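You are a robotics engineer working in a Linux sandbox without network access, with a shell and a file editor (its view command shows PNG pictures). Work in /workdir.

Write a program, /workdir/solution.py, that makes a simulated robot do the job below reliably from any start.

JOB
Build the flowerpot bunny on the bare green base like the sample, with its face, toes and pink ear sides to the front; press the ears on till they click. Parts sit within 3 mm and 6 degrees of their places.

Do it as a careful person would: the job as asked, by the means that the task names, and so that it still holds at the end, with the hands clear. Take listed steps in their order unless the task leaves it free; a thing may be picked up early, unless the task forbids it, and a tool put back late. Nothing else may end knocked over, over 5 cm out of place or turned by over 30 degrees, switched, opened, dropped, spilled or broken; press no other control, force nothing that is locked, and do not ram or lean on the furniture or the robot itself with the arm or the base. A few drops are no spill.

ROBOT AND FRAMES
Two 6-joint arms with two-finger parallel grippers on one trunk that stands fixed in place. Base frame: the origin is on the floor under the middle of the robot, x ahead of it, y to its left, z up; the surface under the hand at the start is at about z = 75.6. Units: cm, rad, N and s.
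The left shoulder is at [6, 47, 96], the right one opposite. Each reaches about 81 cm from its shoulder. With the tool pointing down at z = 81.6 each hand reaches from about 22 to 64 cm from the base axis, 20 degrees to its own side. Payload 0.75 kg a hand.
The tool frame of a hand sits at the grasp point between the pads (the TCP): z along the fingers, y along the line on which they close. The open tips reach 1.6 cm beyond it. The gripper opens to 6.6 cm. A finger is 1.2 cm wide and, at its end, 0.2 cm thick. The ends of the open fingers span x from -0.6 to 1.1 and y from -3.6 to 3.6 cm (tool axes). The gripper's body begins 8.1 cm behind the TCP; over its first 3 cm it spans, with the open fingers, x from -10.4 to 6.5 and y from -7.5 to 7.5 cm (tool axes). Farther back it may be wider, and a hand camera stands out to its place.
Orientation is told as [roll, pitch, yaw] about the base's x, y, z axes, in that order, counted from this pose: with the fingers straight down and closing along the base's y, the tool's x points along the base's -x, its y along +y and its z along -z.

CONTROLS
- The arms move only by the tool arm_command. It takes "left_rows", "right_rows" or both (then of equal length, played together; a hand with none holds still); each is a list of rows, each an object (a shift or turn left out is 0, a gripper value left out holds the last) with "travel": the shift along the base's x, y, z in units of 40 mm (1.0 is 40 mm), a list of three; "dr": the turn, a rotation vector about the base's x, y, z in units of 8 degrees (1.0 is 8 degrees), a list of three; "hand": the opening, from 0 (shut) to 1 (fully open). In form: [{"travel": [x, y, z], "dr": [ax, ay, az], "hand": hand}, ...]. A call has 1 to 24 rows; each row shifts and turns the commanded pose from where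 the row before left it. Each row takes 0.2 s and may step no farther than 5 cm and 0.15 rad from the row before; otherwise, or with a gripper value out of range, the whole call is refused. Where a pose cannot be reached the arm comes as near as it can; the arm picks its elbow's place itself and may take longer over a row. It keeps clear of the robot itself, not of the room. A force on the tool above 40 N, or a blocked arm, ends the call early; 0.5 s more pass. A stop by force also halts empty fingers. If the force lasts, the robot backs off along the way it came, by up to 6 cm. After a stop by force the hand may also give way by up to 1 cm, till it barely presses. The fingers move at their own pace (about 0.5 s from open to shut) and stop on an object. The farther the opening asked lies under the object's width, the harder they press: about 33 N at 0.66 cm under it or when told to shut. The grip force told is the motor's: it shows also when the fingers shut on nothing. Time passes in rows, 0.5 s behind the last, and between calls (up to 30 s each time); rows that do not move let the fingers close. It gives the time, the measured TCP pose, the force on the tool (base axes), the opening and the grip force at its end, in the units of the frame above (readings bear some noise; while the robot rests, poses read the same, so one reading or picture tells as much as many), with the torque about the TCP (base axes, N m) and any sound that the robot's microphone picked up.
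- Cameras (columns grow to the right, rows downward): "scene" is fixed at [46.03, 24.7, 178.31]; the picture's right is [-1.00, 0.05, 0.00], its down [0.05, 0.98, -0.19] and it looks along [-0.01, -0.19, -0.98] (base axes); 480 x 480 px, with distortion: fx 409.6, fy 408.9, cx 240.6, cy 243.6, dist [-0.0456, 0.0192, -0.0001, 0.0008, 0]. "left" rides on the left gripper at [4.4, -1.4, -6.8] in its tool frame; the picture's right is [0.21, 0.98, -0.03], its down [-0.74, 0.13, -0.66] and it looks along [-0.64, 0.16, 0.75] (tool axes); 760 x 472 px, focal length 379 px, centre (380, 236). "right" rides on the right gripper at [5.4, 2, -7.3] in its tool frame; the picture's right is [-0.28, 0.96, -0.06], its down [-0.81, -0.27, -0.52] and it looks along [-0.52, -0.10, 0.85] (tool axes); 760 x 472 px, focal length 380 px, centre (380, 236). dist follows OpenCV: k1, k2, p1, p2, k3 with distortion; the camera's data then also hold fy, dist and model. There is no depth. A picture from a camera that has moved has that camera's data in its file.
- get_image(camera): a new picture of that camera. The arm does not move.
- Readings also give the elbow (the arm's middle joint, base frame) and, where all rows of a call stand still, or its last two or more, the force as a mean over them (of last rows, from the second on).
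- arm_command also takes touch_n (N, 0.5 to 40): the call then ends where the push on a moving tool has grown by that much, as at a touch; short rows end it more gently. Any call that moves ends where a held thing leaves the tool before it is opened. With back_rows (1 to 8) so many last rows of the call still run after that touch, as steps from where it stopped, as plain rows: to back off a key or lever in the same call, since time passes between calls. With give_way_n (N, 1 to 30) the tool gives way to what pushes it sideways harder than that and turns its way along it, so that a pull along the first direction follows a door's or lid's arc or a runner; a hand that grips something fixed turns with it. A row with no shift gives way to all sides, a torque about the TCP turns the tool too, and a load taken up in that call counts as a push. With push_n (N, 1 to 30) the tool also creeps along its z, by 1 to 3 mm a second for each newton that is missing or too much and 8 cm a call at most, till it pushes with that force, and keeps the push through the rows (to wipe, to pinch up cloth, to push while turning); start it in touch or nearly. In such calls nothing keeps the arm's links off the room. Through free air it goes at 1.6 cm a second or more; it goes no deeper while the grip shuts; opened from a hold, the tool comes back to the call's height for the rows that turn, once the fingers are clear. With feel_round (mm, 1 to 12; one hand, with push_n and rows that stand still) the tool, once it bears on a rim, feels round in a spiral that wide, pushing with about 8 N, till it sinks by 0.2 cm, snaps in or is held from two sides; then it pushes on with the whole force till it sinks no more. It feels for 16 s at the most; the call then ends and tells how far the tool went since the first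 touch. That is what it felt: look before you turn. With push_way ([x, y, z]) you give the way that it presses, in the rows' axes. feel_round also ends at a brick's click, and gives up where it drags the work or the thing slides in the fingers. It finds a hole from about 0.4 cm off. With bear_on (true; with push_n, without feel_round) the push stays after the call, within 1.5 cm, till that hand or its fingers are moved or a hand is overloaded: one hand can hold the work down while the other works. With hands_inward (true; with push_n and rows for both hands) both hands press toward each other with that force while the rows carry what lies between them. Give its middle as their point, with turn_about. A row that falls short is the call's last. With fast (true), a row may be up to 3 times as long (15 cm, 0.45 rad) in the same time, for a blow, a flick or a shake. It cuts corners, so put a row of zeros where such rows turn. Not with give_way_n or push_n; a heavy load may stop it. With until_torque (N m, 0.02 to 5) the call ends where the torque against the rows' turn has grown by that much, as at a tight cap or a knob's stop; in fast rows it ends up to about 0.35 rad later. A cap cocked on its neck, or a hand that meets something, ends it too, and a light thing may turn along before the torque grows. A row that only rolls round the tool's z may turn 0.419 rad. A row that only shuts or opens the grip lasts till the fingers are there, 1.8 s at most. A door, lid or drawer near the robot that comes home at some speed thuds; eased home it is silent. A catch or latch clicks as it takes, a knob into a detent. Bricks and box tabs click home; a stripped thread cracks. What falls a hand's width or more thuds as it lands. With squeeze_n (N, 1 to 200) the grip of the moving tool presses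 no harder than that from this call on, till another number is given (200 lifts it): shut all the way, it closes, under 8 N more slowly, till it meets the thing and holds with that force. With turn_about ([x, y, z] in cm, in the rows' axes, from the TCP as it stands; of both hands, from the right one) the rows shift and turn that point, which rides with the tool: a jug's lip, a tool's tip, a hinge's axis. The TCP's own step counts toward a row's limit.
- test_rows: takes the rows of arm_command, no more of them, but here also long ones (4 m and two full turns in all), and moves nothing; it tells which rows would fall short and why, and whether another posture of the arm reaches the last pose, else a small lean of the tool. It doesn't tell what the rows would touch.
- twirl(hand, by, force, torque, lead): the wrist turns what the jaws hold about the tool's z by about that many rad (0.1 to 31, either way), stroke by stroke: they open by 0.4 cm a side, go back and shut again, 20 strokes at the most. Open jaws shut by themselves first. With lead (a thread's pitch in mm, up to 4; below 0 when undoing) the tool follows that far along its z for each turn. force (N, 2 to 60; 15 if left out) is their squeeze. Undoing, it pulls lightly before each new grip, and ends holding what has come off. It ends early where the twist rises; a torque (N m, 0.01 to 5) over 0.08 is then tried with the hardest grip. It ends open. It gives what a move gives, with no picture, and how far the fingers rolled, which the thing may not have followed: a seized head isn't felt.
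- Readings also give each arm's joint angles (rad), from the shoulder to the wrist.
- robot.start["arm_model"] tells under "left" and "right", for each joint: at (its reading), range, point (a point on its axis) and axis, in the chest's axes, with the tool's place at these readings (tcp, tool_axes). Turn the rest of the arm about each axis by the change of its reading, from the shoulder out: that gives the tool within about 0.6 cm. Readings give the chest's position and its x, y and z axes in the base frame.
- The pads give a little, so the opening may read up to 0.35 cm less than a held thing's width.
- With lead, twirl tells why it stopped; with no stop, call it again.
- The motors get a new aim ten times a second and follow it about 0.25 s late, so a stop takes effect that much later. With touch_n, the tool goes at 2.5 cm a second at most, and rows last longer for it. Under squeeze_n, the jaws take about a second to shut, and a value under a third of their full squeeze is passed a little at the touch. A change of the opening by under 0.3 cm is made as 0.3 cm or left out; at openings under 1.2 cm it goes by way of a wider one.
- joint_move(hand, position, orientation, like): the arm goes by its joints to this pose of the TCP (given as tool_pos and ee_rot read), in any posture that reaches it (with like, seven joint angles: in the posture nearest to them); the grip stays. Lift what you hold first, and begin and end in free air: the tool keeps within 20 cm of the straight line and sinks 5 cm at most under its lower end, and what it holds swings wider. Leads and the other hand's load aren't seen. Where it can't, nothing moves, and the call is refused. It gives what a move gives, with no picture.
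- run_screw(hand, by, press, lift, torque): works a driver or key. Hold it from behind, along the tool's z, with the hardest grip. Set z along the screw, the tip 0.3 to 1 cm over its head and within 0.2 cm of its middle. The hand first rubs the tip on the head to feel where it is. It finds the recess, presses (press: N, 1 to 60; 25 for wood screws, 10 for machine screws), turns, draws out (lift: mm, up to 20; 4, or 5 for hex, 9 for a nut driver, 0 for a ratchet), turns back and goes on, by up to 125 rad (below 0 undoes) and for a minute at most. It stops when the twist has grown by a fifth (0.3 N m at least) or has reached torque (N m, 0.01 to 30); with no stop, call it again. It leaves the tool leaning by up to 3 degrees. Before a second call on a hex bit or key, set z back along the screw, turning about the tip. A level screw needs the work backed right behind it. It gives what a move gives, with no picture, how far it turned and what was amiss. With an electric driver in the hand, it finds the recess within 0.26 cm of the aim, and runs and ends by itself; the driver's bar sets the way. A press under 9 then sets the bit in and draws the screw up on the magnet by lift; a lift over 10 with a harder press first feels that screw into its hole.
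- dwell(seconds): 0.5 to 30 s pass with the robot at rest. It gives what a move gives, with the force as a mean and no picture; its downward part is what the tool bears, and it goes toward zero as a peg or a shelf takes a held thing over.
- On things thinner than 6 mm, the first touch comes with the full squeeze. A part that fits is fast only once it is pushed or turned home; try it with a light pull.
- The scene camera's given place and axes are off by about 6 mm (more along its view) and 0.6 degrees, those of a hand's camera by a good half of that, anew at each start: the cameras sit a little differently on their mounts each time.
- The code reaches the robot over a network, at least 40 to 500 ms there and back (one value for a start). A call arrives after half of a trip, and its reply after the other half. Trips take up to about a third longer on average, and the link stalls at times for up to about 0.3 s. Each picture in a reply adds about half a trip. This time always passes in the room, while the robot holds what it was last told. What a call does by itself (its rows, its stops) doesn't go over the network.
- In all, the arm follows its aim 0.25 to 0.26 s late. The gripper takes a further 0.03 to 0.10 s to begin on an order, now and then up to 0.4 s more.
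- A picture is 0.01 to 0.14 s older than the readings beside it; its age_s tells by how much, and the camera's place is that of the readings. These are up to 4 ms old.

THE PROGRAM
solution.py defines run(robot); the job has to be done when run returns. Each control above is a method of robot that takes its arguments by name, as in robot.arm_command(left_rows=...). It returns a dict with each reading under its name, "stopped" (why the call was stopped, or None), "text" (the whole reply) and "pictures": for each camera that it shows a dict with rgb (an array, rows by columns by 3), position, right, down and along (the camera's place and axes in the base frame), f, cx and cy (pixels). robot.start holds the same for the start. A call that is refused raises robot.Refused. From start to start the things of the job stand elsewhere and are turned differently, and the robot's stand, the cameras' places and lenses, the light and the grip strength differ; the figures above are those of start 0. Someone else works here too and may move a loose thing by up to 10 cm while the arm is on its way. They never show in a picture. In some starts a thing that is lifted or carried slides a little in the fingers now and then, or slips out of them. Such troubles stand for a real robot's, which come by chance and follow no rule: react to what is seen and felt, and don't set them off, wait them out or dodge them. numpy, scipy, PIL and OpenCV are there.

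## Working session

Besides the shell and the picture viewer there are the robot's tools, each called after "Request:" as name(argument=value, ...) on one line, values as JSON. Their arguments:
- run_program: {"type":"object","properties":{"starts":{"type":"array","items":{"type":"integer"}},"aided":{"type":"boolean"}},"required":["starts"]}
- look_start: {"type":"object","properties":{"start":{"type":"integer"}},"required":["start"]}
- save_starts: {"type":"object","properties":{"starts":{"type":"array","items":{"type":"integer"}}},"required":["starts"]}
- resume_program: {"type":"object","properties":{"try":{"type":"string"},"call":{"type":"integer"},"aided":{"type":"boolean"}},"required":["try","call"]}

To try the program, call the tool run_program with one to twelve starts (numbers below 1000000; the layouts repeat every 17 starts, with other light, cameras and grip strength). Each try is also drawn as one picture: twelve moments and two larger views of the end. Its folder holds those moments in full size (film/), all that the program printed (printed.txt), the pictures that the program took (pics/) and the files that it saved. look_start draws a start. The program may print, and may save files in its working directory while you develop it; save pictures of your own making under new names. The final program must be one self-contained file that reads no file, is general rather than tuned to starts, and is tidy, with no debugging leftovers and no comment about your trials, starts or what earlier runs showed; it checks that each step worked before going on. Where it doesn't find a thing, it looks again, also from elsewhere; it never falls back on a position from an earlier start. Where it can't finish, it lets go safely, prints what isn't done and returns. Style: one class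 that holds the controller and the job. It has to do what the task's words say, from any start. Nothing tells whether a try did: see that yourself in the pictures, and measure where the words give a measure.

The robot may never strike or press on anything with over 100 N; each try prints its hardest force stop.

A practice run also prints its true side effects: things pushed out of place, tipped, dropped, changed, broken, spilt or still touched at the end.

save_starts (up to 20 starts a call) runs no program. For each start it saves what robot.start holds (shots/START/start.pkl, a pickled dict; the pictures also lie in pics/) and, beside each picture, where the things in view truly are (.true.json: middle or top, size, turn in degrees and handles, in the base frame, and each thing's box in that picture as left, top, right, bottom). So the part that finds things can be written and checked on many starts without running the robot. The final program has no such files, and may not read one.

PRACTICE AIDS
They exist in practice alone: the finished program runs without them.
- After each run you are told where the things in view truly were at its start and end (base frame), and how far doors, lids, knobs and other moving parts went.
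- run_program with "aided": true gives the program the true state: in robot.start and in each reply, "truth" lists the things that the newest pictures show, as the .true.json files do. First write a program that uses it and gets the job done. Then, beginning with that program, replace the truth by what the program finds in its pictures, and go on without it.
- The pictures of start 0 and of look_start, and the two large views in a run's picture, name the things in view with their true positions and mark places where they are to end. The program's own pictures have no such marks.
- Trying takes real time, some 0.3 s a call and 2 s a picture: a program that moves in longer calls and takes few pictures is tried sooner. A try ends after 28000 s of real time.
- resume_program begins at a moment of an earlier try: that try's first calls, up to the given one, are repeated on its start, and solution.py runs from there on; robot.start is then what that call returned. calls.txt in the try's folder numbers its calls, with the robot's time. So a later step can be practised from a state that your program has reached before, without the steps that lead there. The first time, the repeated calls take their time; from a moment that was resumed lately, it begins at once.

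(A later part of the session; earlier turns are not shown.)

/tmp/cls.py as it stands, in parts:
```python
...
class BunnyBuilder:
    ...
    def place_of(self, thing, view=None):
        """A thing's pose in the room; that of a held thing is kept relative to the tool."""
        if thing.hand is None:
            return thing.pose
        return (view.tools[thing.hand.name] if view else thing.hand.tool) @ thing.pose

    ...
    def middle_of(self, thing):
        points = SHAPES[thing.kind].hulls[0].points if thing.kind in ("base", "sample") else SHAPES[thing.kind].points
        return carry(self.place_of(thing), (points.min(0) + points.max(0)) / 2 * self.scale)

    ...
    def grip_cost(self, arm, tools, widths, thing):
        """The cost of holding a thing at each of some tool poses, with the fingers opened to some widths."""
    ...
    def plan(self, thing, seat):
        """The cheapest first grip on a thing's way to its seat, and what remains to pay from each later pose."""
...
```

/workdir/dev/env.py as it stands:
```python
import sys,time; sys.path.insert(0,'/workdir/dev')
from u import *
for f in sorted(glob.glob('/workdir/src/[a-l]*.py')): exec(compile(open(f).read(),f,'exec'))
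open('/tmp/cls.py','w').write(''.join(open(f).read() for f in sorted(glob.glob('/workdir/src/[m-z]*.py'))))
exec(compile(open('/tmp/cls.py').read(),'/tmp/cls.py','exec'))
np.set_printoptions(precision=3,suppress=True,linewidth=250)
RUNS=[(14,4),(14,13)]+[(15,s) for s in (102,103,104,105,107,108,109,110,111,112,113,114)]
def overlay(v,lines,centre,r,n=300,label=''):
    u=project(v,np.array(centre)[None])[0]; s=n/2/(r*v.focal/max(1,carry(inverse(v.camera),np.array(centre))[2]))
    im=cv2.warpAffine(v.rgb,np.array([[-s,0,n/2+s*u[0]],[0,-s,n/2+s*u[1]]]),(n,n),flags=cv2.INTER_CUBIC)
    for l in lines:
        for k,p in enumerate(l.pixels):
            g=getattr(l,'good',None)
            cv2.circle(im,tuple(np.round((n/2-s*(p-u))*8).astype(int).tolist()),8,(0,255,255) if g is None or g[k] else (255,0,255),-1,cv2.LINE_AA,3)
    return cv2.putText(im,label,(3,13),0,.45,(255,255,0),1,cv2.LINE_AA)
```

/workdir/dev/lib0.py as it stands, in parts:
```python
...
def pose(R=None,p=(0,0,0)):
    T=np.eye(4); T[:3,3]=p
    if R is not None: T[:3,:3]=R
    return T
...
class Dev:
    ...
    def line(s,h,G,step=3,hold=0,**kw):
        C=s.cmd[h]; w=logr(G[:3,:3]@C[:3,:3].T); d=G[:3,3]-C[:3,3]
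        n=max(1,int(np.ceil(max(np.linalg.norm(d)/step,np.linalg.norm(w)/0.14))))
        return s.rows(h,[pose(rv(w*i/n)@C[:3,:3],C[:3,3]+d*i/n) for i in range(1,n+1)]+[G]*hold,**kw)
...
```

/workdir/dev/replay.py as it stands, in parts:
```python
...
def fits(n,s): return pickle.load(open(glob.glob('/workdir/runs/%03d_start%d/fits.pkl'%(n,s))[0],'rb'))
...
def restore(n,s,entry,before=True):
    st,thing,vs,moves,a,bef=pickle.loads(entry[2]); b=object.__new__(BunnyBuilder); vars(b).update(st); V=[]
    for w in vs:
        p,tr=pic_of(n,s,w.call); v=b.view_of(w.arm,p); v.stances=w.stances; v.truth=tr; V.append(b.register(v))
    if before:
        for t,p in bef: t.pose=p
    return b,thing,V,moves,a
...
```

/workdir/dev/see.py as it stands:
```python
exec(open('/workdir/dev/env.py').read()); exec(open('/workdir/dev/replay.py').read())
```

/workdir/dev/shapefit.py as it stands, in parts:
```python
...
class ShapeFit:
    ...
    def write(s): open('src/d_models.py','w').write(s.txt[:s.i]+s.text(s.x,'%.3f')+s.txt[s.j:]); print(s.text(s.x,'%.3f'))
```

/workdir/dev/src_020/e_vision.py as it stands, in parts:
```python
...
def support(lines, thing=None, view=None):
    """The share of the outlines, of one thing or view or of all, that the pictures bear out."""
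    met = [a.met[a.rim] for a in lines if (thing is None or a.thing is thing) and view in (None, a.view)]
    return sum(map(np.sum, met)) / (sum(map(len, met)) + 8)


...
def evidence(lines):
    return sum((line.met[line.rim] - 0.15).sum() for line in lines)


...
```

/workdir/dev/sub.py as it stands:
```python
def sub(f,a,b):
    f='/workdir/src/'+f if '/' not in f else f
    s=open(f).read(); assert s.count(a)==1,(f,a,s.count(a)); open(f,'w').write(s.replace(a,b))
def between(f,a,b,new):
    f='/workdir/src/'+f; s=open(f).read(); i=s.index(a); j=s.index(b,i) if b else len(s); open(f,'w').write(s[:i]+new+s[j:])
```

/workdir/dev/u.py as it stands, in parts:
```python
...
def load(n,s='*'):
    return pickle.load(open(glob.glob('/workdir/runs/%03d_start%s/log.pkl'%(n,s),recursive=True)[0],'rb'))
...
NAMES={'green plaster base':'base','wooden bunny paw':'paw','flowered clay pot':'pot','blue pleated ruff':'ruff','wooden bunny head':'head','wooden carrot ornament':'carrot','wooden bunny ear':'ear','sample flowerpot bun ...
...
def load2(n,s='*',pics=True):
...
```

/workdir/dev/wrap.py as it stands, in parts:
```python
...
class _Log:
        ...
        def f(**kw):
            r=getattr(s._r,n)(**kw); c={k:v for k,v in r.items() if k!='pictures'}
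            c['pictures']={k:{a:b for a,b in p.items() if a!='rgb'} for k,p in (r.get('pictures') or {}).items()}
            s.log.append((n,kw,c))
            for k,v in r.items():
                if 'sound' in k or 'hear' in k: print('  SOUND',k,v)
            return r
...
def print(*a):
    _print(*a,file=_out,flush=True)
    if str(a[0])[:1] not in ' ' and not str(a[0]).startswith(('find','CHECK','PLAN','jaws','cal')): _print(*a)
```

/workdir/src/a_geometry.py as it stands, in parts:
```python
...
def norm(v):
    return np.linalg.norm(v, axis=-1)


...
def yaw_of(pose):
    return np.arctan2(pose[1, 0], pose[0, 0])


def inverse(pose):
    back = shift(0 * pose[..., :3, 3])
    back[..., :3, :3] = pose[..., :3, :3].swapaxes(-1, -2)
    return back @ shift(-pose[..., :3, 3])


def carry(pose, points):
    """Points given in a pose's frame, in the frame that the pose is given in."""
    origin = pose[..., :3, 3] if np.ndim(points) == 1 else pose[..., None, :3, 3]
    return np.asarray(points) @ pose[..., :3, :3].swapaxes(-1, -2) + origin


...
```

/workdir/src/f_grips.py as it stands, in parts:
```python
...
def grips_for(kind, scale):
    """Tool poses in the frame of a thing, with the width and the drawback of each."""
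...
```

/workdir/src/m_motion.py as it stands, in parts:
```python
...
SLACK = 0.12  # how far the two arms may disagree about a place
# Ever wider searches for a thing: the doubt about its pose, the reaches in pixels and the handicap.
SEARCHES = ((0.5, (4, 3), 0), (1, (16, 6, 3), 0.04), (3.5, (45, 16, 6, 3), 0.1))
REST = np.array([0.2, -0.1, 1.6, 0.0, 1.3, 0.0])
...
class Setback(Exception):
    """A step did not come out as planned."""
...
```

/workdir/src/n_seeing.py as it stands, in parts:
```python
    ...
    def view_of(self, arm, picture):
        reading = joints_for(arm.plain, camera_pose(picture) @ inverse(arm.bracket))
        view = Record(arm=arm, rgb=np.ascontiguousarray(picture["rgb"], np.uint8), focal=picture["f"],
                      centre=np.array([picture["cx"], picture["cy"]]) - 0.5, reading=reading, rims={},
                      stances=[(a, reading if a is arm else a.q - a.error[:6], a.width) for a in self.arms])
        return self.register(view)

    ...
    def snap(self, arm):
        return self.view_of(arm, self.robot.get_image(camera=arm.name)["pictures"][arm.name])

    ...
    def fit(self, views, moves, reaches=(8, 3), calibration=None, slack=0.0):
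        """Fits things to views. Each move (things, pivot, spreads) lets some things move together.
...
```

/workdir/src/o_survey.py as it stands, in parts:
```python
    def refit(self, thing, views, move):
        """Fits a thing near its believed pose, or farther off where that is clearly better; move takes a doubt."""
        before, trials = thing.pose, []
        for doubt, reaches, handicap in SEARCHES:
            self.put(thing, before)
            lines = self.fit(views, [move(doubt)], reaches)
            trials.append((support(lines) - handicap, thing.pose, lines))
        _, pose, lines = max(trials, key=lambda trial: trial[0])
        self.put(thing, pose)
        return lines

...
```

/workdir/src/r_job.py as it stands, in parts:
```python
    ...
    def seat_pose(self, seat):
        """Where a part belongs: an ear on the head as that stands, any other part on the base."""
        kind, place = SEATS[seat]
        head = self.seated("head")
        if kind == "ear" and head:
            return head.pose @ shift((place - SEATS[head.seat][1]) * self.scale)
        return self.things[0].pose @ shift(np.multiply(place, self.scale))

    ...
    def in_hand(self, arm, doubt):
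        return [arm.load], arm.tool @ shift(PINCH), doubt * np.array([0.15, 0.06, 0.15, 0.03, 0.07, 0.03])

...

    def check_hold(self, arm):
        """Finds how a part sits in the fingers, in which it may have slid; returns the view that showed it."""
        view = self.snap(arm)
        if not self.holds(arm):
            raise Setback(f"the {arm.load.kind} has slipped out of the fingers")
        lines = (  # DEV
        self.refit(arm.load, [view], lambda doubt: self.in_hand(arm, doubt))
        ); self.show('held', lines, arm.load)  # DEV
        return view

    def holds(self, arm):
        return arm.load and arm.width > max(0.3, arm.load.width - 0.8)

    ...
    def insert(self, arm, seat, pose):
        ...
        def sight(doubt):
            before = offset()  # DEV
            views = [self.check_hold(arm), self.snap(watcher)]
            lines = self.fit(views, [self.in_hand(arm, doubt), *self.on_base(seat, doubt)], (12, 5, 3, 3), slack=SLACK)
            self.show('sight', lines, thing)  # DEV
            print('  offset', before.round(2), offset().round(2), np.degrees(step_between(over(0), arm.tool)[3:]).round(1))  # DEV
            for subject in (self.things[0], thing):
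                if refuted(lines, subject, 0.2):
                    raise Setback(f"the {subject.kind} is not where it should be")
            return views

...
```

Request:
run_program(starts=[119,120,121,122,123,124], aided=true)

```text
start 119: the program ran to its end; ended at 592 s after 343 calls; force stops 0; side effects: none; picture: runs/021_start119/film.png
truly, at the start (base frame, cm): green plaster base middle [48.6, 1.1, 80.1], turned -101.0 degrees; wooden bunny paw middle [42.0, 29.0, 76.3], turned 95.0 degrees; wooden bunny paw middle [31.8, -24.7, 76.3], turned -180.0 degrees; flowered clay pot middle [36.8, -0.1, 78.0], turned -89.0 degrees; blue pleated ruff middle [54.7, 17.4, 76.0], turned 77.0 degrees; wooden bunny head middle [43.1, 19.7, 77.8], turned -172.0 degrees; wooden carrot ornament middle [47.2, -11.0, 76.2], turned 110.0 degrees; wooden bunny ear middle [39.2, -6.8, 79.8], turned -100.0 degrees; wooden bunny ear middle [37.0, -10.1, 79.8], turned 121.0 degrees; drying peg holder middle [38.1, -10.7, 76.6], turned -92.0 degrees; sample flowerpot bunny middle [44.6, -31.5, 84.9], turned -89.0 degrees; wooden gift tag middle [60.6, -7.3, 75.7], turned -2.0 degrees; rubber stamp middle [54.5, -27.9, 76.9], turned -90.0 degrees
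truly, at the end (base frame, cm): green plaster base middle [48.6, 1.1, 80.1], turned -100.0 degrees; wooden bunny paw middle [45.0, 0.2, 77.8], turned -100.0 degrees; wooden bunny paw middle [45.6, 3.2, 77.8], turned -100.0 degrees; flowered clay pot middle [36.8, -0.1, 78.0], turned -89.0 degrees; blue pleated ruff middle [54.7, 17.4, 76.0], turned 77.0 degrees; wooden bunny head middle [43.1, 19.7, 77.8], turned -172.0 degrees; wooden carrot ornament middle [51.3, -17.5, 76.3], turned -15.0 degrees; wooden bunny ear middle [39.2, -6.8, 79.8], turned -100.0 degrees; wooden bunny ear middle [37.0, -10.1, 79.8], turned 121.0 degrees; sample flowerpot bunny middle [44.6, -31.5, 84.9], turned -89.0 degrees; rubber stamp middle [54.5, -27.9, 76.9], turned -90.0 degrees; soap pump plunger middle [78.7, -32.5, 93.6], slid to -0.0 (shut 0.0, open 1.2); wooden plaque middle [65.8, -34.6, 75.9], turned -79.0 degrees; soap pump middle [79.6, -32.8, 84.5], turned -112.0 degrees; ink pad middle [61.9, -17.4, 76.4], turned -120.0 degrees; measuring cup middle [73.0, -30.1, 77.8], turned -97.0 degrees
truly, parts that move: soap pump plunger slides from 0 (shut) to 12 (open) mm: -0 at the start, -0 to -0 on the way, -0 at the end; ink pad lid turns from 0 (shut) to 180 (open) degrees: 180 at the start, 180 to 180 on the way, 180 at the end
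Setback: the carrot is not where it should be
Setback: the carrot is not where it should be
Setback: the carrot is not where it should be
Setback: the carrot does not sit in its place
wall 697 cpu 75

start 120: the program ran to its end; ended at 747 s after 444 calls; force stops 0; side effects: none; picture: runs/021_start120/film.png
truly, at the start (base frame, cm): green plaster base middle [54.4, 1.7, 79.9], turned -99.0 degrees; wooden bunny paw middle [45.8, 11.7, 75.9], turned -82.0 degrees; wooden bunny paw middle [50.7, 20.5, 75.9], turned 127.0 degrees; flowered clay pot middle [63.2, 12.1, 77.7], turned -63.0 degrees; blue pleated ruff middle [59.2, 27.8, 75.6], turned -30.0 degrees; wooden bunny head middle [40.8, -1.6, 77.5], turned -141.0 degrees; wooden carrot ornament middle [58.9, -11.7, 75.8], turned 86.0 degrees; wooden bunny ear middle [50.0, -9.1, 79.6], turned 29.0 degrees; wooden bunny ear middle [48.7, -13.7, 79.6], turned -169.0 degrees; drying peg holder middle [49.6, -14.2, 76.3], turned -105.0 degrees; sample flowerpot bunny middle [52.7, -32.1, 84.8], turned -91.0 degrees; rubber stamp middle [63.9, -29.0, 77.5], turned -89.0 degrees; ink pad middle [68.2, -18.0, 76.0], turned -96.0 degrees
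truly, at the end (base frame, cm): green plaster base middle [54.7, 1.7, 79.9], turned -99.0 degrees; wooden bunny paw middle [51.0, 0.6, 77.4], turned -99.0 degrees; wooden bunny paw middle [51.5, 3.8, 77.4], turned -100.0 degrees; flowered clay pot middle [55.9, 1.4, 79.2], turned -70.0 degrees; blue pleated ruff middle [55.8, 1.4, 82.2], turned -95.0 degrees; wooden bunny head middle [55.8, 1.5, 85.0], turned -100.0 degrees; wooden carrot ornament middle [53.2, -2.4, 78.7], turned 112.0 degrees; wooden bunny ear middle [56.0, 2.5, 89.4], turned -100.0 degrees; wooden bunny ear middle [55.7, 0.5, 89.4], turned -102.0 degrees; sample flowerpot bunny middle [52.7, -32.1, 84.8], turned -91.0 degrees; rubber stamp middle [63.9, -29.0, 77.5], turned -89.0 degrees; drying peg holder middle [49.6, -14.2, 76.3], turned -105.0 degrees
truly, parts that move: soap pump plunger slides from 0 (shut) to 12 (open) mm: -0 at the start, -0 to -0 on the way, -0 at the end; ink pad lid turns from 0 (shut) to 180 (open) degrees: 180 at the start, 180 to 180 on the way, 180 at the end
wall 950 cpu 100

start 121: the program ran to its end; ended at 641 s after 371 calls; force stops 0; side effects: none; picture: runs/021_start121/film.png
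truly, at the start (base frame, cm): green plaster base middle [47.4, 1.7, 81.1], turned -108.0 degrees; wooden bunny paw middle [45.3, 14.2, 77.2], turned -131.0 degrees; wooden bunny paw middle [33.2, -6.7, 77.2], turned 171.0 degrees; flowered clay pot middle [44.9, 22.4, 79.0], turned 62.0 degrees; blue pleated ruff middle [37.8, 10.3, 76.9], turned -15.0 degrees; wooden bunny head middle [54.9, 17.2, 78.8], turned 139.0 degrees; wooden carrot ornament middle [47.4, -9.8, 77.1], turned 172.0 degrees; wooden bunny ear middle [41.9, -8.7, 80.8], turned -3.0 degrees; wooden bunny ear middle [38.8, -14.4, 80.8], turned 91.0 degrees; drying peg holder middle [39.4, -13.1, 77.6], turned -113.0 degrees; sample flowerpot bunny middle [42.4, -28.6, 86.0], turned -103.0 degrees; wooden gift tag middle [61.2, -1.3, 76.6], turned -45.0 degrees; ink pad middle [54.1, -13.1, 77.3], turned -103.0 degrees; rubber stamp middle [53.2, -27.5, 77.8], turned -92.0 degrees
truly, at the end (base frame, cm): green plaster base middle [47.6, 1.5, 81.1], turned -107.0 degrees; wooden bunny paw middle [44.8, 3.9, 78.7], turned -107.0 degrees; wooden bunny paw middle [43.8, 1.0, 78.7], turned -107.0 degrees; flowered clay pot middle [48.7, 1.1, 80.5], turned 76.0 degrees; blue pleated ruff middle [48.8, 1.2, 83.5], turned 86.0 degrees; wooden bunny head middle [48.8, 1.2, 86.2], turned -106.0 degrees; wooden carrot ornament middle [45.7, -2.4, 80.0], turned 57.0 degrees; wooden bunny ear middle [49.1, 2.1, 90.6], turned -106.0 degrees; wooden bunny ear middle [48.5, 0.2, 90.6], turned -106.0 degrees; sample flowerpot bunny middle [42.4, -28.6, 86.0], turned -103.0 degrees; rubber stamp middle [53.2, -27.5, 77.8], turned -92.0 degrees; wooden plaque middle [63.4, -31.5, 76.8], turned -140.0 degrees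; soap pump plunger middle [79.6, -30.6, 94.5], slid to -0.0 (shut 0.0, open 1.2); soap pump middle [80.4, -30.9, 85.3], turned -113.0 degrees; drying peg holder middle [39.4, -13.1, 77.6], turned -113.0 degrees; ink pad middle [54.1, -13.1, 77.3], turned -103.0 degrees
truly, parts that move: soap pump plunger slides from 0 (shut) to 12 (open) mm: -0 at the start, -0 to -0 on the way, -0 at the end; ink pad lid turns from 0 (shut) to 180 (open) degrees: 180 at the start, 180 to 180 on the way, 180 at the end
wall 838 cpu 96

start 122: the program ran to its end; ended at 913 s after 479 calls; force stops 0; side effects: none; picture: runs/021_start122/film.png
truly, at the start (base frame, cm): green plaster base middle [46.1, -5.3, 81.4], turned -79.0 degrees; wooden bunny paw middle [41.8, -16.6, 77.3], turned 36.0 degrees; wooden bunny paw middle [58.1, 21.1, 77.3], turned -42.0 degrees; flowered clay pot middle [42.7, 13.3, 79.2], turned -62.0 degrees; blue pleated ruff middle [45.9, 23.8, 77.1], turned -148.0 degrees; wooden bunny head middle [52.7, 4.6, 79.0], turned -47.0 degrees; wooden carrot ornament middle [49.8, -17.0, 77.3], turned -88.0 degrees; wooden bunny ear middle [35.0, -8.6, 81.1], turned 45.0 degrees; wooden bunny ear middle [35.0, -16.9, 81.1], turned -64.0 degrees; drying peg holder middle [35.1, -14.3, 77.8], turned -97.0 degrees; sample flowerpot bunny middle [45.8, -36.5, 86.4], turned -94.0 degrees; ink pad middle [60.4, -21.9, 77.4], turned -85.0 degrees; rubber stamp middle [56.3, -33.3, 77.8], turned -93.0 degrees; wooden gift tag middle [60.8, -11.8, 76.8], turned -2.0 degrees; ink pad lid middle [67.6, -21.2, 76.9], turned to 180.0 degrees (shut 0.0, open 180.0)
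truly, at the end (base frame, cm): green plaster base middle [46.3, -5.3, 81.4], turned -81.0 degrees; wooden bunny paw middle [43.1, -7.4, 78.9], turned -81.0 degrees; wooden bunny paw middle [42.6, -4.3, 78.9], turned -81.0 degrees; flowered clay pot middle [47.5, -5.0, 80.8], turned -77.0 degrees; blue pleated ruff middle [47.5, -5.1, 83.8], turned 83.0 degrees; wooden bunny head middle [47.5, -5.1, 86.6], turned -76.0 degrees; wooden carrot ornament middle [46.3, -9.7, 80.3], turned 42.0 degrees; wooden bunny ear middle [35.0, -8.6, 81.1], turned 45.0 degrees; wooden bunny ear middle [47.8, -6.1, 91.1], turned -76.0 degrees; sample flowerpot bunny middle [45.8, -36.5, 86.4], turned -94.0 degrees; rubber stamp middle [56.3, -33.3, 77.8], turned -93.0 degrees; soap pump plunger middle [79.1, -37.0, 94.7], slid to -0.0 (shut 0.0, open 1.2); wooden plaque middle [65.0, -40.0, 77.0], turned -94.0 degrees; ink pad middle [60.4, -21.9, 77.4], turned -85.0 degrees; soap pump middle [79.9, -37.3, 85.5], turned -112.0 degrees; measuring cup middle [73.3, -34.6, 78.8], turned -97.0 degrees
truly, parts that move: ink pad lid turns from 0 (shut) to 180 (open) degrees: 180 at the start, 180 to 180 on the way, 180 at the end; soap pump plunger slides from 0 (shut) to 12 (open) mm: -0 at the start, -0 to -0 on the way, -0 at the end
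Setback: the pot is not where it was
FOUND pot 0.47 [35.8  6.3 79.5] [-0.  0.  1.]
Setback: no grip gets the ear to its seat
Setback: no grip gets the ear to its seat
Setback: no grip gets the ear to its seat
wall 1043 cpu 152

start 123: the program ran to its end; ended at 878 s after 526 calls; force stops 0; side effects: none; picture: runs/021_start123/film.png
truly, at the start (base frame, cm): green plaster base middle [51.6, -9.1, 80.3], turned -125.0 degrees; wooden bunny paw middle [44.9, -2.5, 76.4], turned -32.0 degrees; wooden bunny paw middle [42.6, -11.3, 76.4], turned -180.0 degrees; flowered clay pot middle [58.0, -1.2, 78.1], turned -100.0 degrees; blue pleated ruff middle [63.4, 12.4, 76.1], turned -166.0 degrees; wooden bunny head middle [46.8, 15.6, 77.9], turned 129.0 degrees; wooden carrot ornament middle [49.3, -32.2, 76.3], turned 123.0 degrees; wooden bunny ear middle [45.1, -20.3, 80.0], turned 106.0 degrees; wooden bunny ear middle [46.5, -25.5, 80.0], turned 99.0 degrees; drying peg holder middle [47.6, -24.9, 76.7], turned -75.0 degrees; sample flowerpot bunny middle [48.5, -41.2, 85.1], turned -103.0 degrees
truly, at the end (base frame, cm): green plaster base middle [52.0, -9.0, 80.3], turned -123.0 degrees; wooden bunny paw middle [48.3, -8.4, 77.9], turned -123.0 degrees; wooden bunny paw middle [50.0, -5.9, 77.9], turned -124.0 degrees; flowered clay pot middle [52.9, -9.6, 79.7], turned -132.0 degrees; blue pleated ruff middle [52.9, -9.7, 82.6], turned -164.0 degrees; wooden bunny head middle [52.9, -9.7, 85.3], turned -121.0 degrees; wooden carrot ornament middle [49.0, -12.1, 79.2], turned -48.0 degrees; wooden bunny ear middle [52.4, -10.6, 89.7], turned -121.0 degrees; wooden bunny ear middle [53.4, -8.8, 89.7], turned -122.0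 degrees; sample flowerpot bunny middle [48.5, -41.2, 85.1], turned -103.0 degrees; drying peg holder middle [47.6, -24.9, 76.7], turned -75.0 degrees; rubber stamp middle [60.3, -41.8, 77.0], turned -109.0 degrees; ink pad middle [63.9, -27.4, 76.5], turned -99.0 degrees; soap pump plunger middle [83.2, -42.9, 93.7], slid to -0.0 (shut 0.0, open 1.2); wooden plaque middle [69.1, -45.4, 76.0], turned -96.0 degrees; ink pad lid middle [71.7, -28.7, 76.0], turned to 180.0 degrees (shut 0.0, open 180.0)
truly, parts that move: soap pump plunger slides from 0 (shut) to 12 (open) mm: -0 at the start, -0 to -0 on the way, -0 at the end; ink pad lid turns from 0 (shut) to 180 (open) degrees: 180 at the start, 180 to 180 on the way, 180 at the end
wall 1099 cpu 106

start 124: the program ran to its end; ended at 637 s after 422 calls; force stops 0; side effects: none; picture: runs/021_start124/film.png
truly, at the start (base frame, cm): green plaster base middle [54.1, -4.7, 79.8], turned -100.0 degrees; wooden bunny paw middle [37.8, -22.0, 75.9], turned -48.0 degrees; wooden bunny paw middle [57.4, -20.6, 75.9], turned -113.0 degrees; flowered clay pot middle [62.8, 9.1, 77.7], turned -5.0 degrees; blue pleated ruff middle [49.1, 7.3, 75.7], turned 52.0 degrees; wooden bunny head middle [60.8, 15.8, 77.5], turned -66.0 degrees; wooden carrot ornament middle [39.4, -7.4, 75.9], turned -103.0 degrees; wooden bunny ear middle [42.6, -14.6, 79.5], turned -30.0 degrees; wooden bunny ear middle [43.8, -21.6, 79.5], turned 52.0 degrees; drying peg holder middle [43.8, -19.9, 76.3], turned -87.0 degrees; sample flowerpot bunny middle [53.0, -37.0, 84.5], turned -110.0 degrees; rubber stamp middle [63.3, -33.5, 76.6], turned -95.0 degrees; ink pad middle [65.7, -23.3, 76.1], turned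 -99.0 degrees
truly, at the end (base frame, cm): green plaster base middle [54.7, -4.7, 79.8], turned -99.0 degrees; wooden bunny paw middle [51.6, -2.7, 77.4], turned -99.0 degrees; wooden bunny paw middle [51.2, -5.6, 77.4], turned -99.0 degrees; flowered clay pot middle [55.8, -4.9, 79.2], turned -69.0 degrees; blue pleated ruff middle [55.8, -4.9, 82.0], turned -6.0 degrees; wooden bunny head middle [55.8, -4.8, 84.7], turned -101.0 degrees; wooden carrot ornament middle [53.3, -8.6, 78.7], turned 156.0 degrees; wooden bunny ear middle [55.6, -5.8, 89.0], turned -102.0 degrees; wooden bunny ear middle [56.0, -3.9, 89.0], turned -99.0 degrees; sample flowerpot bunny middle [53.0, -37.0, 84.5], turned -110.0 degrees; rubber stamp middle [63.3, -33.5, 76.6], turned -95.0 degrees; drying peg holder middle [43.8, -19.9, 76.3], turned -87.0 degrees; wooden plaque middle [70.6, -41.3, 75.6], turned -96.0 degrees; ink pad middle [65.7, -23.3, 76.1], turned -99.0 degrees; soap pump plunger middle [84.9, -38.9, 93.3], slid to -0.0 (shut 0.0, open 1.2)
truly, parts that move: soap pump plunger slides from 0 (shut) to 12 (open) mm: -0 at the start, -0 to -0 on the way, -0 at the end; ink pad lid turns from 0 (shut) to 180 (open) degrees: 180 at the start, 180 to 180 on the way, 180 at the end
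wall 834 cpu 94
```

```bash
cd /workdir && sed -n '/^PLAN 2/,$p' runs/021_start119/out.txt | grep -v "creep\|travel\|front\|review" | cut -c1-130 | head -70; grep -h "PRESS\|SOUND\|true up\|sits ear" runs/021_start12*/out.txt | cut -c1-90 | awk '/PRESS/{p=$2;next}{print p,$0}'
```

```text
PLAN 2 carrot right 2.0
  151 confirm carrot support [0.72] all 0.72 moved [ 0.01 -0.02  0.01] [ 0.  -0.1 -0.1]
  154 confirm carrot support [0.71] all 0.71 moved [-0.    0.   -0.07] [ 0. -0. -0.]
  at [0.03 0.11 0.  ]
  width 1.37 1.4957792173097233
  160 held carrot support [0.68] all 0.68 moved [ 0.01 -0.07  0.06] [-0.1 -0.9 -1.1]
  162 held carrot support [0.73] all 0.73 moved [-0.01 -0.01  0.1 ] [-0.1 -1.  -0.2]
  at [-0.04  0.1  -0.07]
  168 confirm carrot support [0.82] all 0.82 moved [-0.03  0.1   0.02] [ 0.   0.  -0.2]
CHECKPOINT 168 t 297.0
PLAN 2 carrot right 0.49
  171 confirm carrot support [0.63] all 0.63 moved [-0.04  0.01  0.03] [-0.1 -0.  -0. ]
  174 confirm carrot support [0.5] all 0.50 moved [ 0.01  0.04 -0.04] [ 0.   0.  -0.1]
  at [ 0.06  0.1  -0.06]
  width 1.35 1.4957792173097233
  179 held carrot support [0.46] all 0.46 moved [ 0.13 -0.1   0.15] [1.  2.3 0.7]
  181 confirm base support [0.61] all 0.60 moved [ 0.06 -0.08 -0.07] [-0.1  0.2 -0.4]
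  184 held carrot support [0.56] all 0.56 moved [ 0.69 -0.41  0.25] [4.  9.5 3.9]
  186 held carrot support [0.62] all 0.62 moved [-0.09 -0.02  0.12] [ 0.1 -0.2 -0.1]
  187 sight carrot support [0.55, 0.11] all 0.58 moved [-0.03  0.05 -0.09] [-0.7 -0.9 -0.1]
  offset [-0.    0.16  2.59] [0.04 0.04 2.5 ] [-1.1 -1.  -1.1]
  189 held carrot support [0.66] all 0.66 moved [ 0.06 -0.    0.07] [0.  1.1 0.1]
  190 sight carrot support [0.61, 0.07] all 0.59 moved [-0.09  0.02  0.03] [-0.3 -0.9 -0.1]
  offset [ 0.05 -0.11  1.62] [ 0.07 -0.07  1.52] [ 0.1 -0.3 -0.1]
  down [ 0.11  0.32 -0.23] [8.5, 7.0, -2.0]
  193 held carrot support [0.62] all 0.62 moved [ 0.06 -0.02  0.07] [0.2 0.8 0.1]
  194 sight carrot support [0.59, 0.07] all 0.60 moved [-0.02  0.04 -0.05] [-0.5 -0.6 -0.2]
  offset [0.11 0.32 0.81] [0.12 0.39 0.83] [ 0.9 -0.8  0.2]
  197 held carrot support [0.59] all 0.59 moved [ 0.04 -0.01  0.08] [0.2 1.  0.1]
  198 sight carrot support [0.54, 0.06] all 0.58 moved [0.16 0.08 0.04] [-1.1  2.3 -0.5]
  offset [0.06 0.07 1.62] [0.   0.33 1.59] [3.7 0.1 0. ]
  down [-0.1   0.16 -0.38] [-9.0, -6.9, 2.9]
  201 held carrot support [0.55] all 0.55 moved [-0.05 -0.01  0.04] [ 0.1 -0.8  0. ]
  202 sight carrot support [0.56, 0.02] all 0.57 moved [-0.03  0.   -0.02] [-0.  -0.5  0. ]
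  offset [-0.1   0.16  0.65] [-0.07  0.09  0.64] [-1.1 -0.2 -0.4]
  205 held carrot support [0.55] all 0.55 moved [-0.02 -0.01  0.05] [0.2 0.1 0.1]
  206 sight carrot support [0.45, 0.05] all 0.56 moved [ 0.09  0.04 -0.04] [-0.5  1.  -0.3]
  offset [-0.07  0.12  1.48] [-0.08  0.18  1.47] [ 0.9 -0.4  0.4]
Setback: the carrot is not where it should be
CHECKPOINT 206 t 348.4
  sits paw 0.45 [ 0.01  0.04  0.03 -0.    0.  ] twist -1.3
  sits paw 0.52 [ 0.06 -0.02  0.    0.    0.  ] twist -0.4
CHECKPOINT 239 t 404.4
PLAN 2 carrot right 0.38
  241 confirm base support [0.5] all 0.51 moved [ 0.03 -0.03 -0.04] [ 0.3  0.  -0.8]
  244 held carrot support [0.33] all 0.33 moved [-0.12 -0.01  0.01] [ 0.2 -0.8  0.1]
  246 held carrot support [0.38] all 0.38 moved [-0.   -0.01  0.04] [0.1 0.4 0.1]
  247 sight carrot support [0.36, 0.05] all 0.60 moved [-0.12 -0.03  0.09] [ 0.3 -0.8  0. ]
  offset [-0.06 -0.06  2.49] [-0.17 -0.02  2.39] [ 0.5  0.5 -0.6]
Setback: the carrot is not where it should be
CHECKPOINT 247 t 422.6
  sits paw 0.59 [0.02 0.04 0.03 0.   0.01] twist 0.0
  sits paw 0.48 [0.03 0.01 0.02 0.01 0.  ] twist 1.0
CHECKPOINT 279 t 480.2
PLAN 2 carrot right 0.48
  281 confirm base support [0.53] all 0.57 moved [ 0.02 -0.03 -0.02] [-0.1  0.1  0.3]
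  283 held carrot support [0.4] all 0.40 moved [ 0.   -0.01  0.04] [0.1 0.2 0.1]
  285 held carrot support [0.45] all 0.45 moved [-0.   -0.02  0.08] [0.3 0.4 0.2]
  286 sight carrot support [0.39, 0.05] all 0.63 moved [ 0.1  -0.01 -0.09] [0.2 0.7 0.2]
  offset [-0.    0.13  2.44] [0.11 0.23 2.56] [ 0.1 -0.8  1.3]
Setback: the carrot is not where it should be
CHECKPOINT 286 t 489.4
  sits paw 0.67 [-0.01 -0.    0.05  0.01  0.  ] twist -0.5
  sits paw 0.60 [ 0.03 -0.05  0.01  0.    0.  ] twist 0.2
CHECKPOINT 312 t 536.0
PLAN 2 carrot right 0.43
  316 confirm base support [0.66] all 0.59 moved [-0.01 -0.06 -0.03] [-0.1 -0.1  0. ]
  318 held carrot support [0.37] all 0.37 moved [-0.12  0.   -0.02] [-0.  -0.5 -0. ]
  321 held carrot support [0.52] all 0.52 moved [-0.34 -0.05  0.49] [ 0.3 -1.1  0. ]
  322 sight carrot support [0.44, 0.11] all 0.57 moved [ 0.08 -0.09  0.06] [0.9 1.3 0.5]
9   SOUND heard snap
12   sits ear 0.46 [ 0.03 -0.02  0.02  0.   -0.01] twist -1.8
6   SOUND heard snap
9   sits ear 0.49 [ 0.09 -0.07 -0.02  0.   -0.02] twist -2.3
9 PLAN true up 7.7 0.57
9   sits ear 0.52 [-0.   -0.04  0.03 -0.    0.  ] twist -4.4
9   sits ear 0.45 [ 0.01 -0.01  0.03 -0.   -0.  ] twist -0.3
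9   SOUND heard snap
12   sits ear 0.51 [-0.05  0.02  0.06  0.01  0.01] twist -0.4
9   SOUND heard snap
12   sits ear 0.54 [-0.05 -0.02  0.02 -0.    0.01] twist -4.3
12   sits ear 0.55 [-0.    0.02  0.08 -0.    0.01] twist 0.6
12   sits ear 0.52 [ 0.01 -0.02  0.06 -0.   -0.  ] twist 1.8
12   SOUND heard snap
15   sits ear 0.52 [-0.04  0.03  0.03  0.01  0.01] twist 1.2
12   SOUND heard snap
15   sits ear 0.59 [-0.05 -0.03  0.04 -0.    0.01] twist 0.4
12   SOUND heard snap
15   sits ear 0.60 [-0.01 -0.01  0.05  0.    0.  ] twist 0.1
15   sits ear 0.53 [ 0.01 -0.04  0.01  0.01  0.01] twist 1.4
15   sits ear 0.51 [ 0.02 -0.06  0.04 -0.01 -0.01] twist -1.3
12   SOUND heard snap
15   sits ear 0.55 [0.   0.   0.04 0.01 0.  ] twist 1.1
6   SOUND heard snap
9   sits ear 0.66 [ 0.03 -0.02  0.07 -0.   -0.01] twist 2.1
9   sits ear 0.60 [ 0.   -0.    0.07 -0.   -0.  ] twist -1.4
9   sits ear 0.56 [-0.   -0.01  0.06  0.    0.  ] twist 2.0
```

```bash
cd /workdir && R=4.5 N=400 C=4 OMP_NUM_THREADS=1 python3 dev/see.py "[(21,119,[179,184,187,247,322])]"; cat > dev/heldtruth.py <<'E'
# true pose of the held thing relative to the believed tool, at each picture
exec(open('dev/env.py').read()); exec(open('dev/replay.py').read())
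n,s,a,z=map(int,sys.argv[1:5])
for e in fits(n,s):
    if a<=e[0]<=z and e[1] in('held','sight'):
        b,t,V,moves,_=restore(n,s,e,False); T=[x for x in V[0].truth or [] if NAMES.get(x['name'])==t.kind]
        if T:
            x=min(T,key=lambda x:norm(x['centre']-b.middle_of(t))); P=b.place_of(t)
            print(e[0],e[1],t.kind,'true-belief',(x['centre']-b.middle_of(t)).round(2),'in tool',carry(inverse(t.hand.tool),np.array(x['centre'])).round(2),'tilt',x.get('tilt'),np.degrees(np.arccos(P[2,2])).round(),'yaw',x['yaw'],np.degrees(yaw_of(P)).round(),t.hand.width)
E
OMP_NUM_THREADS=1 python3 dev/heldtruth.py 21 119 60 330
```

```text
68 held paw true-belief [ 0.03  0.74 -0.16] in tool [0.12 0.75 1.36] tilt 0 0.0 yaw 95.0 94.0 2.2
74 held paw true-belief [ 0.45  0.78 -0.16] in tool [ 0.42 -0.85  1.52] tilt 1 1.0 yaw -101.0 -103.0 2.2
77 held paw true-belief [ 0.38  0.88 -0.26] in tool [ 0.31 -0.92  1.59] tilt 1 1.0 yaw -101.0 -102.0 2.2
78 sight paw true-belief [ 0.38  0.88 -0.25] in tool [ 0.31 -0.92  1.59] tilt 1 1.0 yaw -101.0 -102.0 2.2
80 held paw true-belief [ 0.39  0.85 -0.21] in tool [ 0.34 -0.9   1.54] tilt 1 1.0 yaw -101.0 -103.0 2.2
81 sight paw true-belief [ 0.39  0.84 -0.2 ] in tool [ 0.34 -0.9   1.54] tilt 1 1.0 yaw -101.0 -103.0 2.2
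103 held paw true-belief [ 0.84  0.69 -0.04] in tool [0.97 0.83 1.  ] tilt 0 1.0 yaw -180.0 179.0 2.2
108 held paw true-belief [ 0.19  0.78 -0.01] in tool [-0.06  0.2   2.2 ] tilt 1 0.0 yaw -29.0 -29.0 2.2
129 held paw true-belief [ 0.31  0.75 -0.24] in tool [ 0.01 -0.79  1.47] tilt 0 0.0 yaw -30.0 -31.0 3.2
134 held paw true-belief [ 0.51  0.87 -0.04] in tool [-0.77 -0.29  1.12] tilt 1 1.0 yaw -100.0 -102.0 3.2
136 held paw true-belief [ 0.5   0.85 -0.15] in tool [-0.81 -0.26  1.26] tilt 1 1.0 yaw -100.0 -101.0 3.2
137 sight paw true-belief [ 0.52  0.84 -0.17] in tool [-0.81 -0.26  1.26] tilt 1 1.0 yaw -100.0 -101.0 3.2
139 held paw true-belief [ 0.46  0.82 -0.04] in tool [-0.74 -0.21  1.17] tilt 1 0.0 yaw -100.0 -101.0 3.2
140 sight paw true-belief [ 0.46  0.82 -0.06] in tool [-0.74 -0.21  1.17] tilt 1 0.0 yaw -100.0 -101.0 3.2
160 held carrot true-belief [ 0.57  0.9  -0.13] in tool [-0.06  0.67  1.33] tilt 85 84.0 yaw 111.0 109.0 1.37
162 held carrot true-belief [ 0.58  0.91 -0.04] in tool [1.48 0.77 1.14] tilt 85 84.0 yaw 17.0 15.0 1.37
179 held carrot true-belief [ 0.55  0.85 -0.09] in tool [-0.28 -0.78  2.1 ] tilt 85 83.0 yaw 18.0 14.0 1.35
184 held carrot true-belief [ 0.73  0.68 -0.28] in tool [0.55 0.75 2.04] tilt 3 11.0 yaw -145.0 -162.0 1.35
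186 held carrot true-belief [ 0.74  0.67 -0.06] in tool [0.58 0.74 2.01] tilt 14 1.0 yaw -144.0 -162.0 1.35
187 sight carrot true-belief [ 0.73  0.69 -0.13] in tool [0.58 0.74 2.01] tilt 14 2.0 yaw -144.0 -162.0 1.35
189 held carrot true-belief [ 0.79  0.66 -0.12] in tool [0.54 0.79 2.01] tilt 13 1.0 yaw -143.0 -161.0 1.35
190 sight carrot true-belief [ 0.77  0.68 -0.05] in tool [0.54 0.79 2.01] tilt 13 0.0 yaw -143.0 -161.0 1.35
193 held carrot true-belief [ 0.76  0.57 -0.  ] in tool [0.49 0.74 1.98] tilt 15 1.0 yaw -144.0 -161.0 1.37
194 sight carrot true-belief [ 0.75  0.57 -0.04] in tool [0.49 0.74 1.98] tilt 15 1.0 yaw -144.0 -161.0 1.37
197 held carrot true-belief [0.78 0.55 0.12] in tool [0.54 0.77 1.87] tilt 15 1.0 yaw -144.0 -161.0 1.37
198 sight carrot true-belief [0.79 0.5  0.07] in tool [0.54 0.77 1.87] tilt 15 4.0 yaw -144.0 -161.0 1.37
201 held carrot true-belief [0.79 0.47 0.16] in tool [0.55 0.77 1.81] tilt 21 1.0 yaw -145.0 -161.0 1.37
202 sight carrot true-belief [0.79 0.48 0.16] in tool [0.55 0.77 1.81] tilt 21 1.0 yaw -145.0 -161.0 1.37
205 held carrot true-belief [0.7  0.48 0.17] in tool [0.56 0.68 1.86] tilt 20 0.0 yaw -144.0 -161.0 1.37
206 sight carrot true-belief [0.7  0.48 0.09] in tool [0.56 0.68 1.86] tilt 20 1.0 yaw -144.0 -161.0 1.37
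244 held carrot true-belief [ 0.05  0.67 -0.06] in tool [ 0.53 -0.76  1.95] tilt 20 0.0 yaw 125.0 109.0 1.37
246 held carrot true-belief [0.02 0.59 0.02] in tool [ 0.49 -0.69  1.89] tilt 19 1.0 yaw 124.0 108.0 1.37
247 sight carrot true-belief [0.04 0.6  0.16] in tool [ 0.49 -0.69  1.89] tilt 19 1.0 yaw 124.0 108.0 1.37
283 held carrot true-belief [-0.    0.78  0.17] in tool [ 0.36 -0.91  1.82] tilt 20 0.0 yaw 111.0 95.0 1.37
285 held carrot true-belief [0.03 0.76 0.3 ] in tool [ 0.42 -0.88  1.79] tilt 20 0.0 yaw 111.0 95.0 1.37
286 sight carrot true-belief [0.02 0.75 0.18] in tool [ 0.42 -0.88  1.79] tilt 20 1.0 yaw 111.0 95.0 1.37
318 held carrot true-belief [ 0.8   0.51 -0.08] in tool [0.24 0.76 2.19] tilt 21 1.0 yaw -145.0 -161.0 1.35
321 held carrot true-belief [0.74 0.53 0.59] in tool [0.28 0.74 2.13] tilt 21 1.0 yaw -145.0 -161.0 1.35
322 sight carrot true-belief [0.78 0.51 0.62] in tool [0.28 0.74 2.13] tilt 21 1.0 yaw -145.0 -161.0 1.35
324 held carrot true-belief [0.77 0.51 0.5 ] in tool [0.21 0.73 2.25] tilt 21 0.0 yaw -145.0 -161.0 1.35
325 sight carrot true-belief [0.8  0.48 0.6 ] in tool [0.21 0.73 2.25] tilt 21 1.0 yaw -145.0 -161.0 1.35
```

View /workdir/v/a.png

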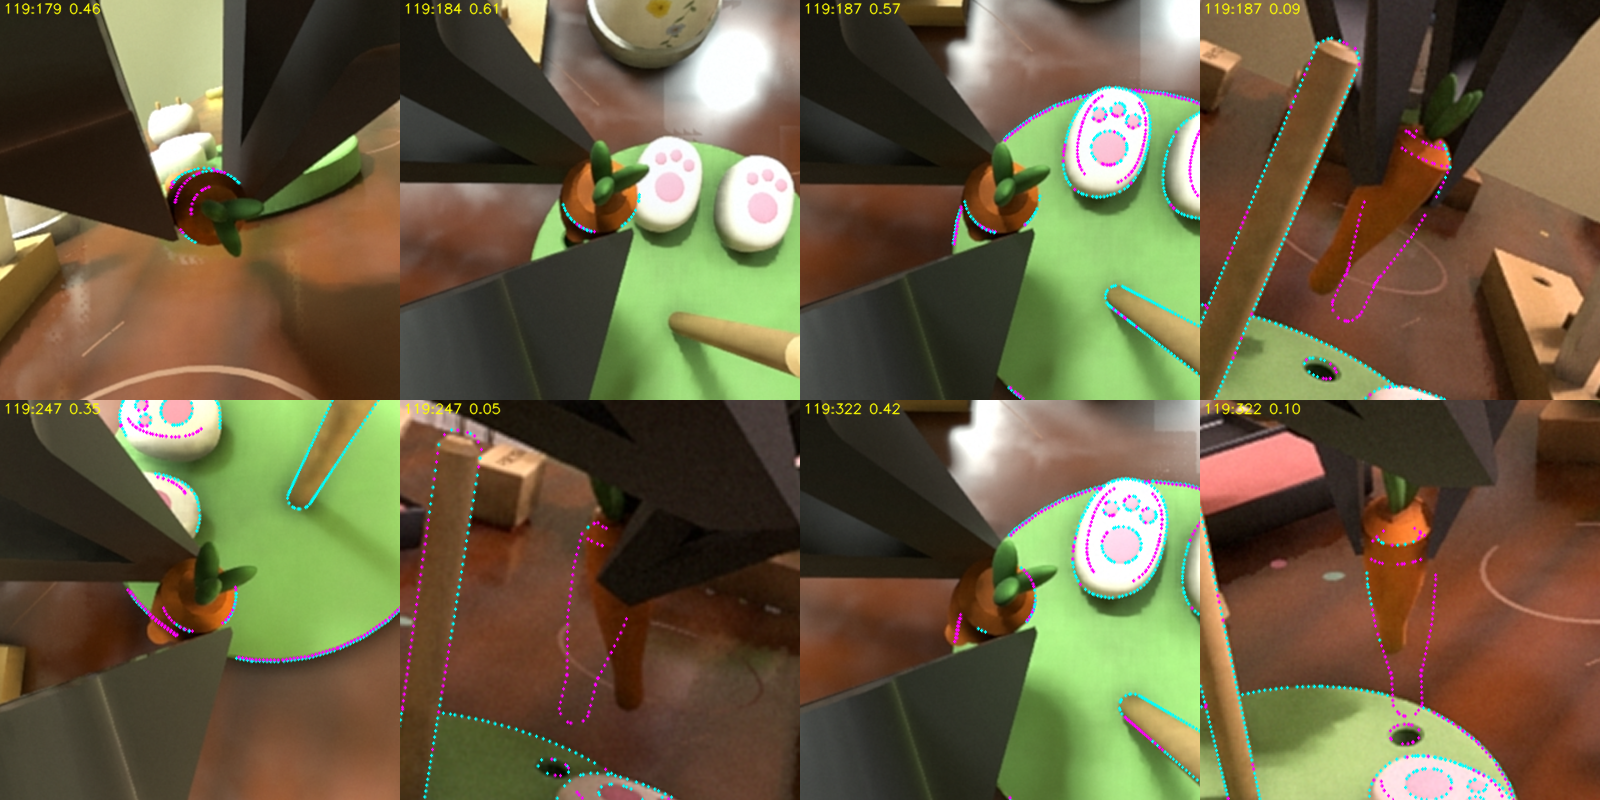

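```bash
cd /workdir && python3 - <<'E'
exec(open('dev/sub.py').read())
sub('o_survey.py','def refit(self, thing, views, move):','def refit(self, thing, views, move, slack=0.0):')
sub('o_survey.py','''            lines = self.fit(views, [move(doubt)], reaches)
            trials.append((support(lines) - handicap, thing.pose, lines))''','''            lines = self.fit(views, [move(doubt)], reaches, slack=slack)
            count = sum(line.rim.sum() for line in lines) + 100
            trials.append((evidence(lines) / count - handicap, thing.pose, lines))''')
sub('m_motion.py','(1, (16, 6, 3), 0.04), (3.5, (45, 16, 6, 3), 0.1))','(1, (16, 6, 3), 0.025), (3.5, (45, 16, 6, 3), 0.06))')
between('r_job.py','    def check_hold(','    def holds(','''    def check_hold(self, arm, *watchers):
        """Finds how a part sits in the fingers, in which it may have slid; returns the views that showed it."""
        views = [self.snap(eye) for eye in (arm, *watchers)]
        if not self.holds(arm):
            raise Setback(f"the {arm.load.kind} has slipped out of the fingers")
        lines = (  # DEV
        self.refit(arm.load, views, lambda doubt: self.in_hand(arm, doubt), SLACK * len(watchers))
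        ); self.show('held', lines, arm.load)  # DEV
        return views

''')
sub('r_job.py','views = [self.check_hold(arm), self.snap(watcher)]','views = self.check_hold(arm, watcher)')
sub('n_seeing.py','''        return self.view_of(arm, self.robot.get_image(camera=arm.name)["pictures"][arm.name])''','''        return self.view_of(arm, self.robot.get_image(camera=arm.name)["pictures"][arm.name])''')
open('dev/replay.py','a').write('''
def ck(n,s,c=None):
    d='/workdir/runs/%03d_start%d/'%(n,s); c=c if c is not None else max(int(f.split('_')[-1][:-4]) for f in glob.glob(d+'ck_*'))
    b=object.__new__(BunnyBuilder); vars(b).update(pickle.load(open(d+'ck_%d.pkl'%c,'rb'))); return b
''')
E
sed -n '/^PLAN 6/,$p' runs/021_start122/out.txt | grep "PLAN\|review ear\|Setb"; python3 - <<'E'
exec(open('/workdir/dev/env.py').read()); exec(open('/workdir/dev/replay.py').read())
L=load2(21,122,False); print([k for k in L[-5][2] if 1][:40],[ (n,list(r)) for n,k,r in L if n=='get_image'][0])
b=ck(21,122); t=[t for t in b.things if t.kind=='ear' and t.seat is None][0]
for x in b.things: print(x.kind,x.seat,x.pose[:3,3].round(1),np.degrees(yaw_of(x.pose)).round())
g,w,d=grips_for('ear',b.scale); p=b.plan(t,7); print(p.cost,np.sort(p.left)[[0,1,2,10,50]],len(p.poses))
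for arm in b.arms:
    for nm,P,m in(('seat',b.seat_pose(7),.5),('now',t.pose,1)):
        c=b.grip_cost(arm,P@g,w+m,t); print(arm.name,nm,[(i//36,(i%36)*10-180,float(c[i].round(1))) for i in range(len(c)) if np.isfinite(c[i])])
E
```

```text
PLAN 6 ear right 0.34
PLAN 7 ear left inf
Setback: no grip gets the ear to its seat
  review ear 0.40/0.39 [ 0.04 -0.04 -0.03 -0.01  0.    0.  ]
PLAN 7 ear left inf
Setback: no grip gets the ear to its seat
  review ear 0.39/0.39 [ 0.12 -0.02 -0.24 -0.01 -0.    0.  ]
PLAN 7 ear left inf
Setback: no grip gets the ear to its seat
['stopped', 'text', 'taken', 'truth', 'pictures'] ('get_image', ['stopped', 'text', 'taken', 'truth', 'pictures'])
base None [46.  -5.6 76.9] -81.0
sample None [ 45.2 -36.8  76.9] -95.0
holder None [ 34.7 -14.6  76.7] 83.0
head 5 [47.1 -5.3 84.5] -77.0
ruff 4 [47.1 -5.4 83.7] -101.0
carrot 2 [ 45.9 -10.   77.4] 55.0
paw 0 [42.7 -7.7 78.5] -81.0
paw 1 [42.2 -4.6 78.4] -81.0
ear 6 [47.3 -6.3 88.6] -76.0
pot 3 [47.1 -5.3 78.5] -21.0
ear None [ 59.1 -10.1  77. ] 89.0
inf [0.    2.618 2.618 2.618 2.618] 289
left seat [(0, -80, 0.5), (0, -70, 0.4), (0, -60, 0.4), (0, -50, 0.3), (0, -40, 0.2), (1, 30, 0.9), (1, 40, 0.2), (1, 50, 0.3), (1, 60, 0.4), (1, 70, 0.4), (1, 80, 0.5)]
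left now []
right seat [(0, 20, 1.0), (0, 30, 0.4), (0, 40, 0.3), (0, 50, 0.4), (0, 60, 0.4), (0, 70, 0.5), (0, 80, 0.6), (1, -80, 0.6), (1, -70, 0.5), (1, -60, 0.4), (1, -50, 0.4), (1, -40, 0.3), (1, -30, 0.4), (2, -80, 201.9), (2, -70, 200.3), (2, -60, 200.2), (2, -50, 212.1), (2, -40, 224.4), (2, -30, 223.6), (2, -20, 223.1), (3, 20, 222.2), (3, 30, 214.0), (3, 40, 214.0), (3, 50, 208.1), (3, 60, 207.8), (3, 70, 208.8), (3, 80, 200.5)]
right now [(0, 130, 328.9), (0, 140, 330.4), (0, 150, 423.7), (0, 160, 595.2), (1, -160, 324.9), (1, -150, 321.0), (1, -140, 327.6), (1, -130, 326.6)]
```

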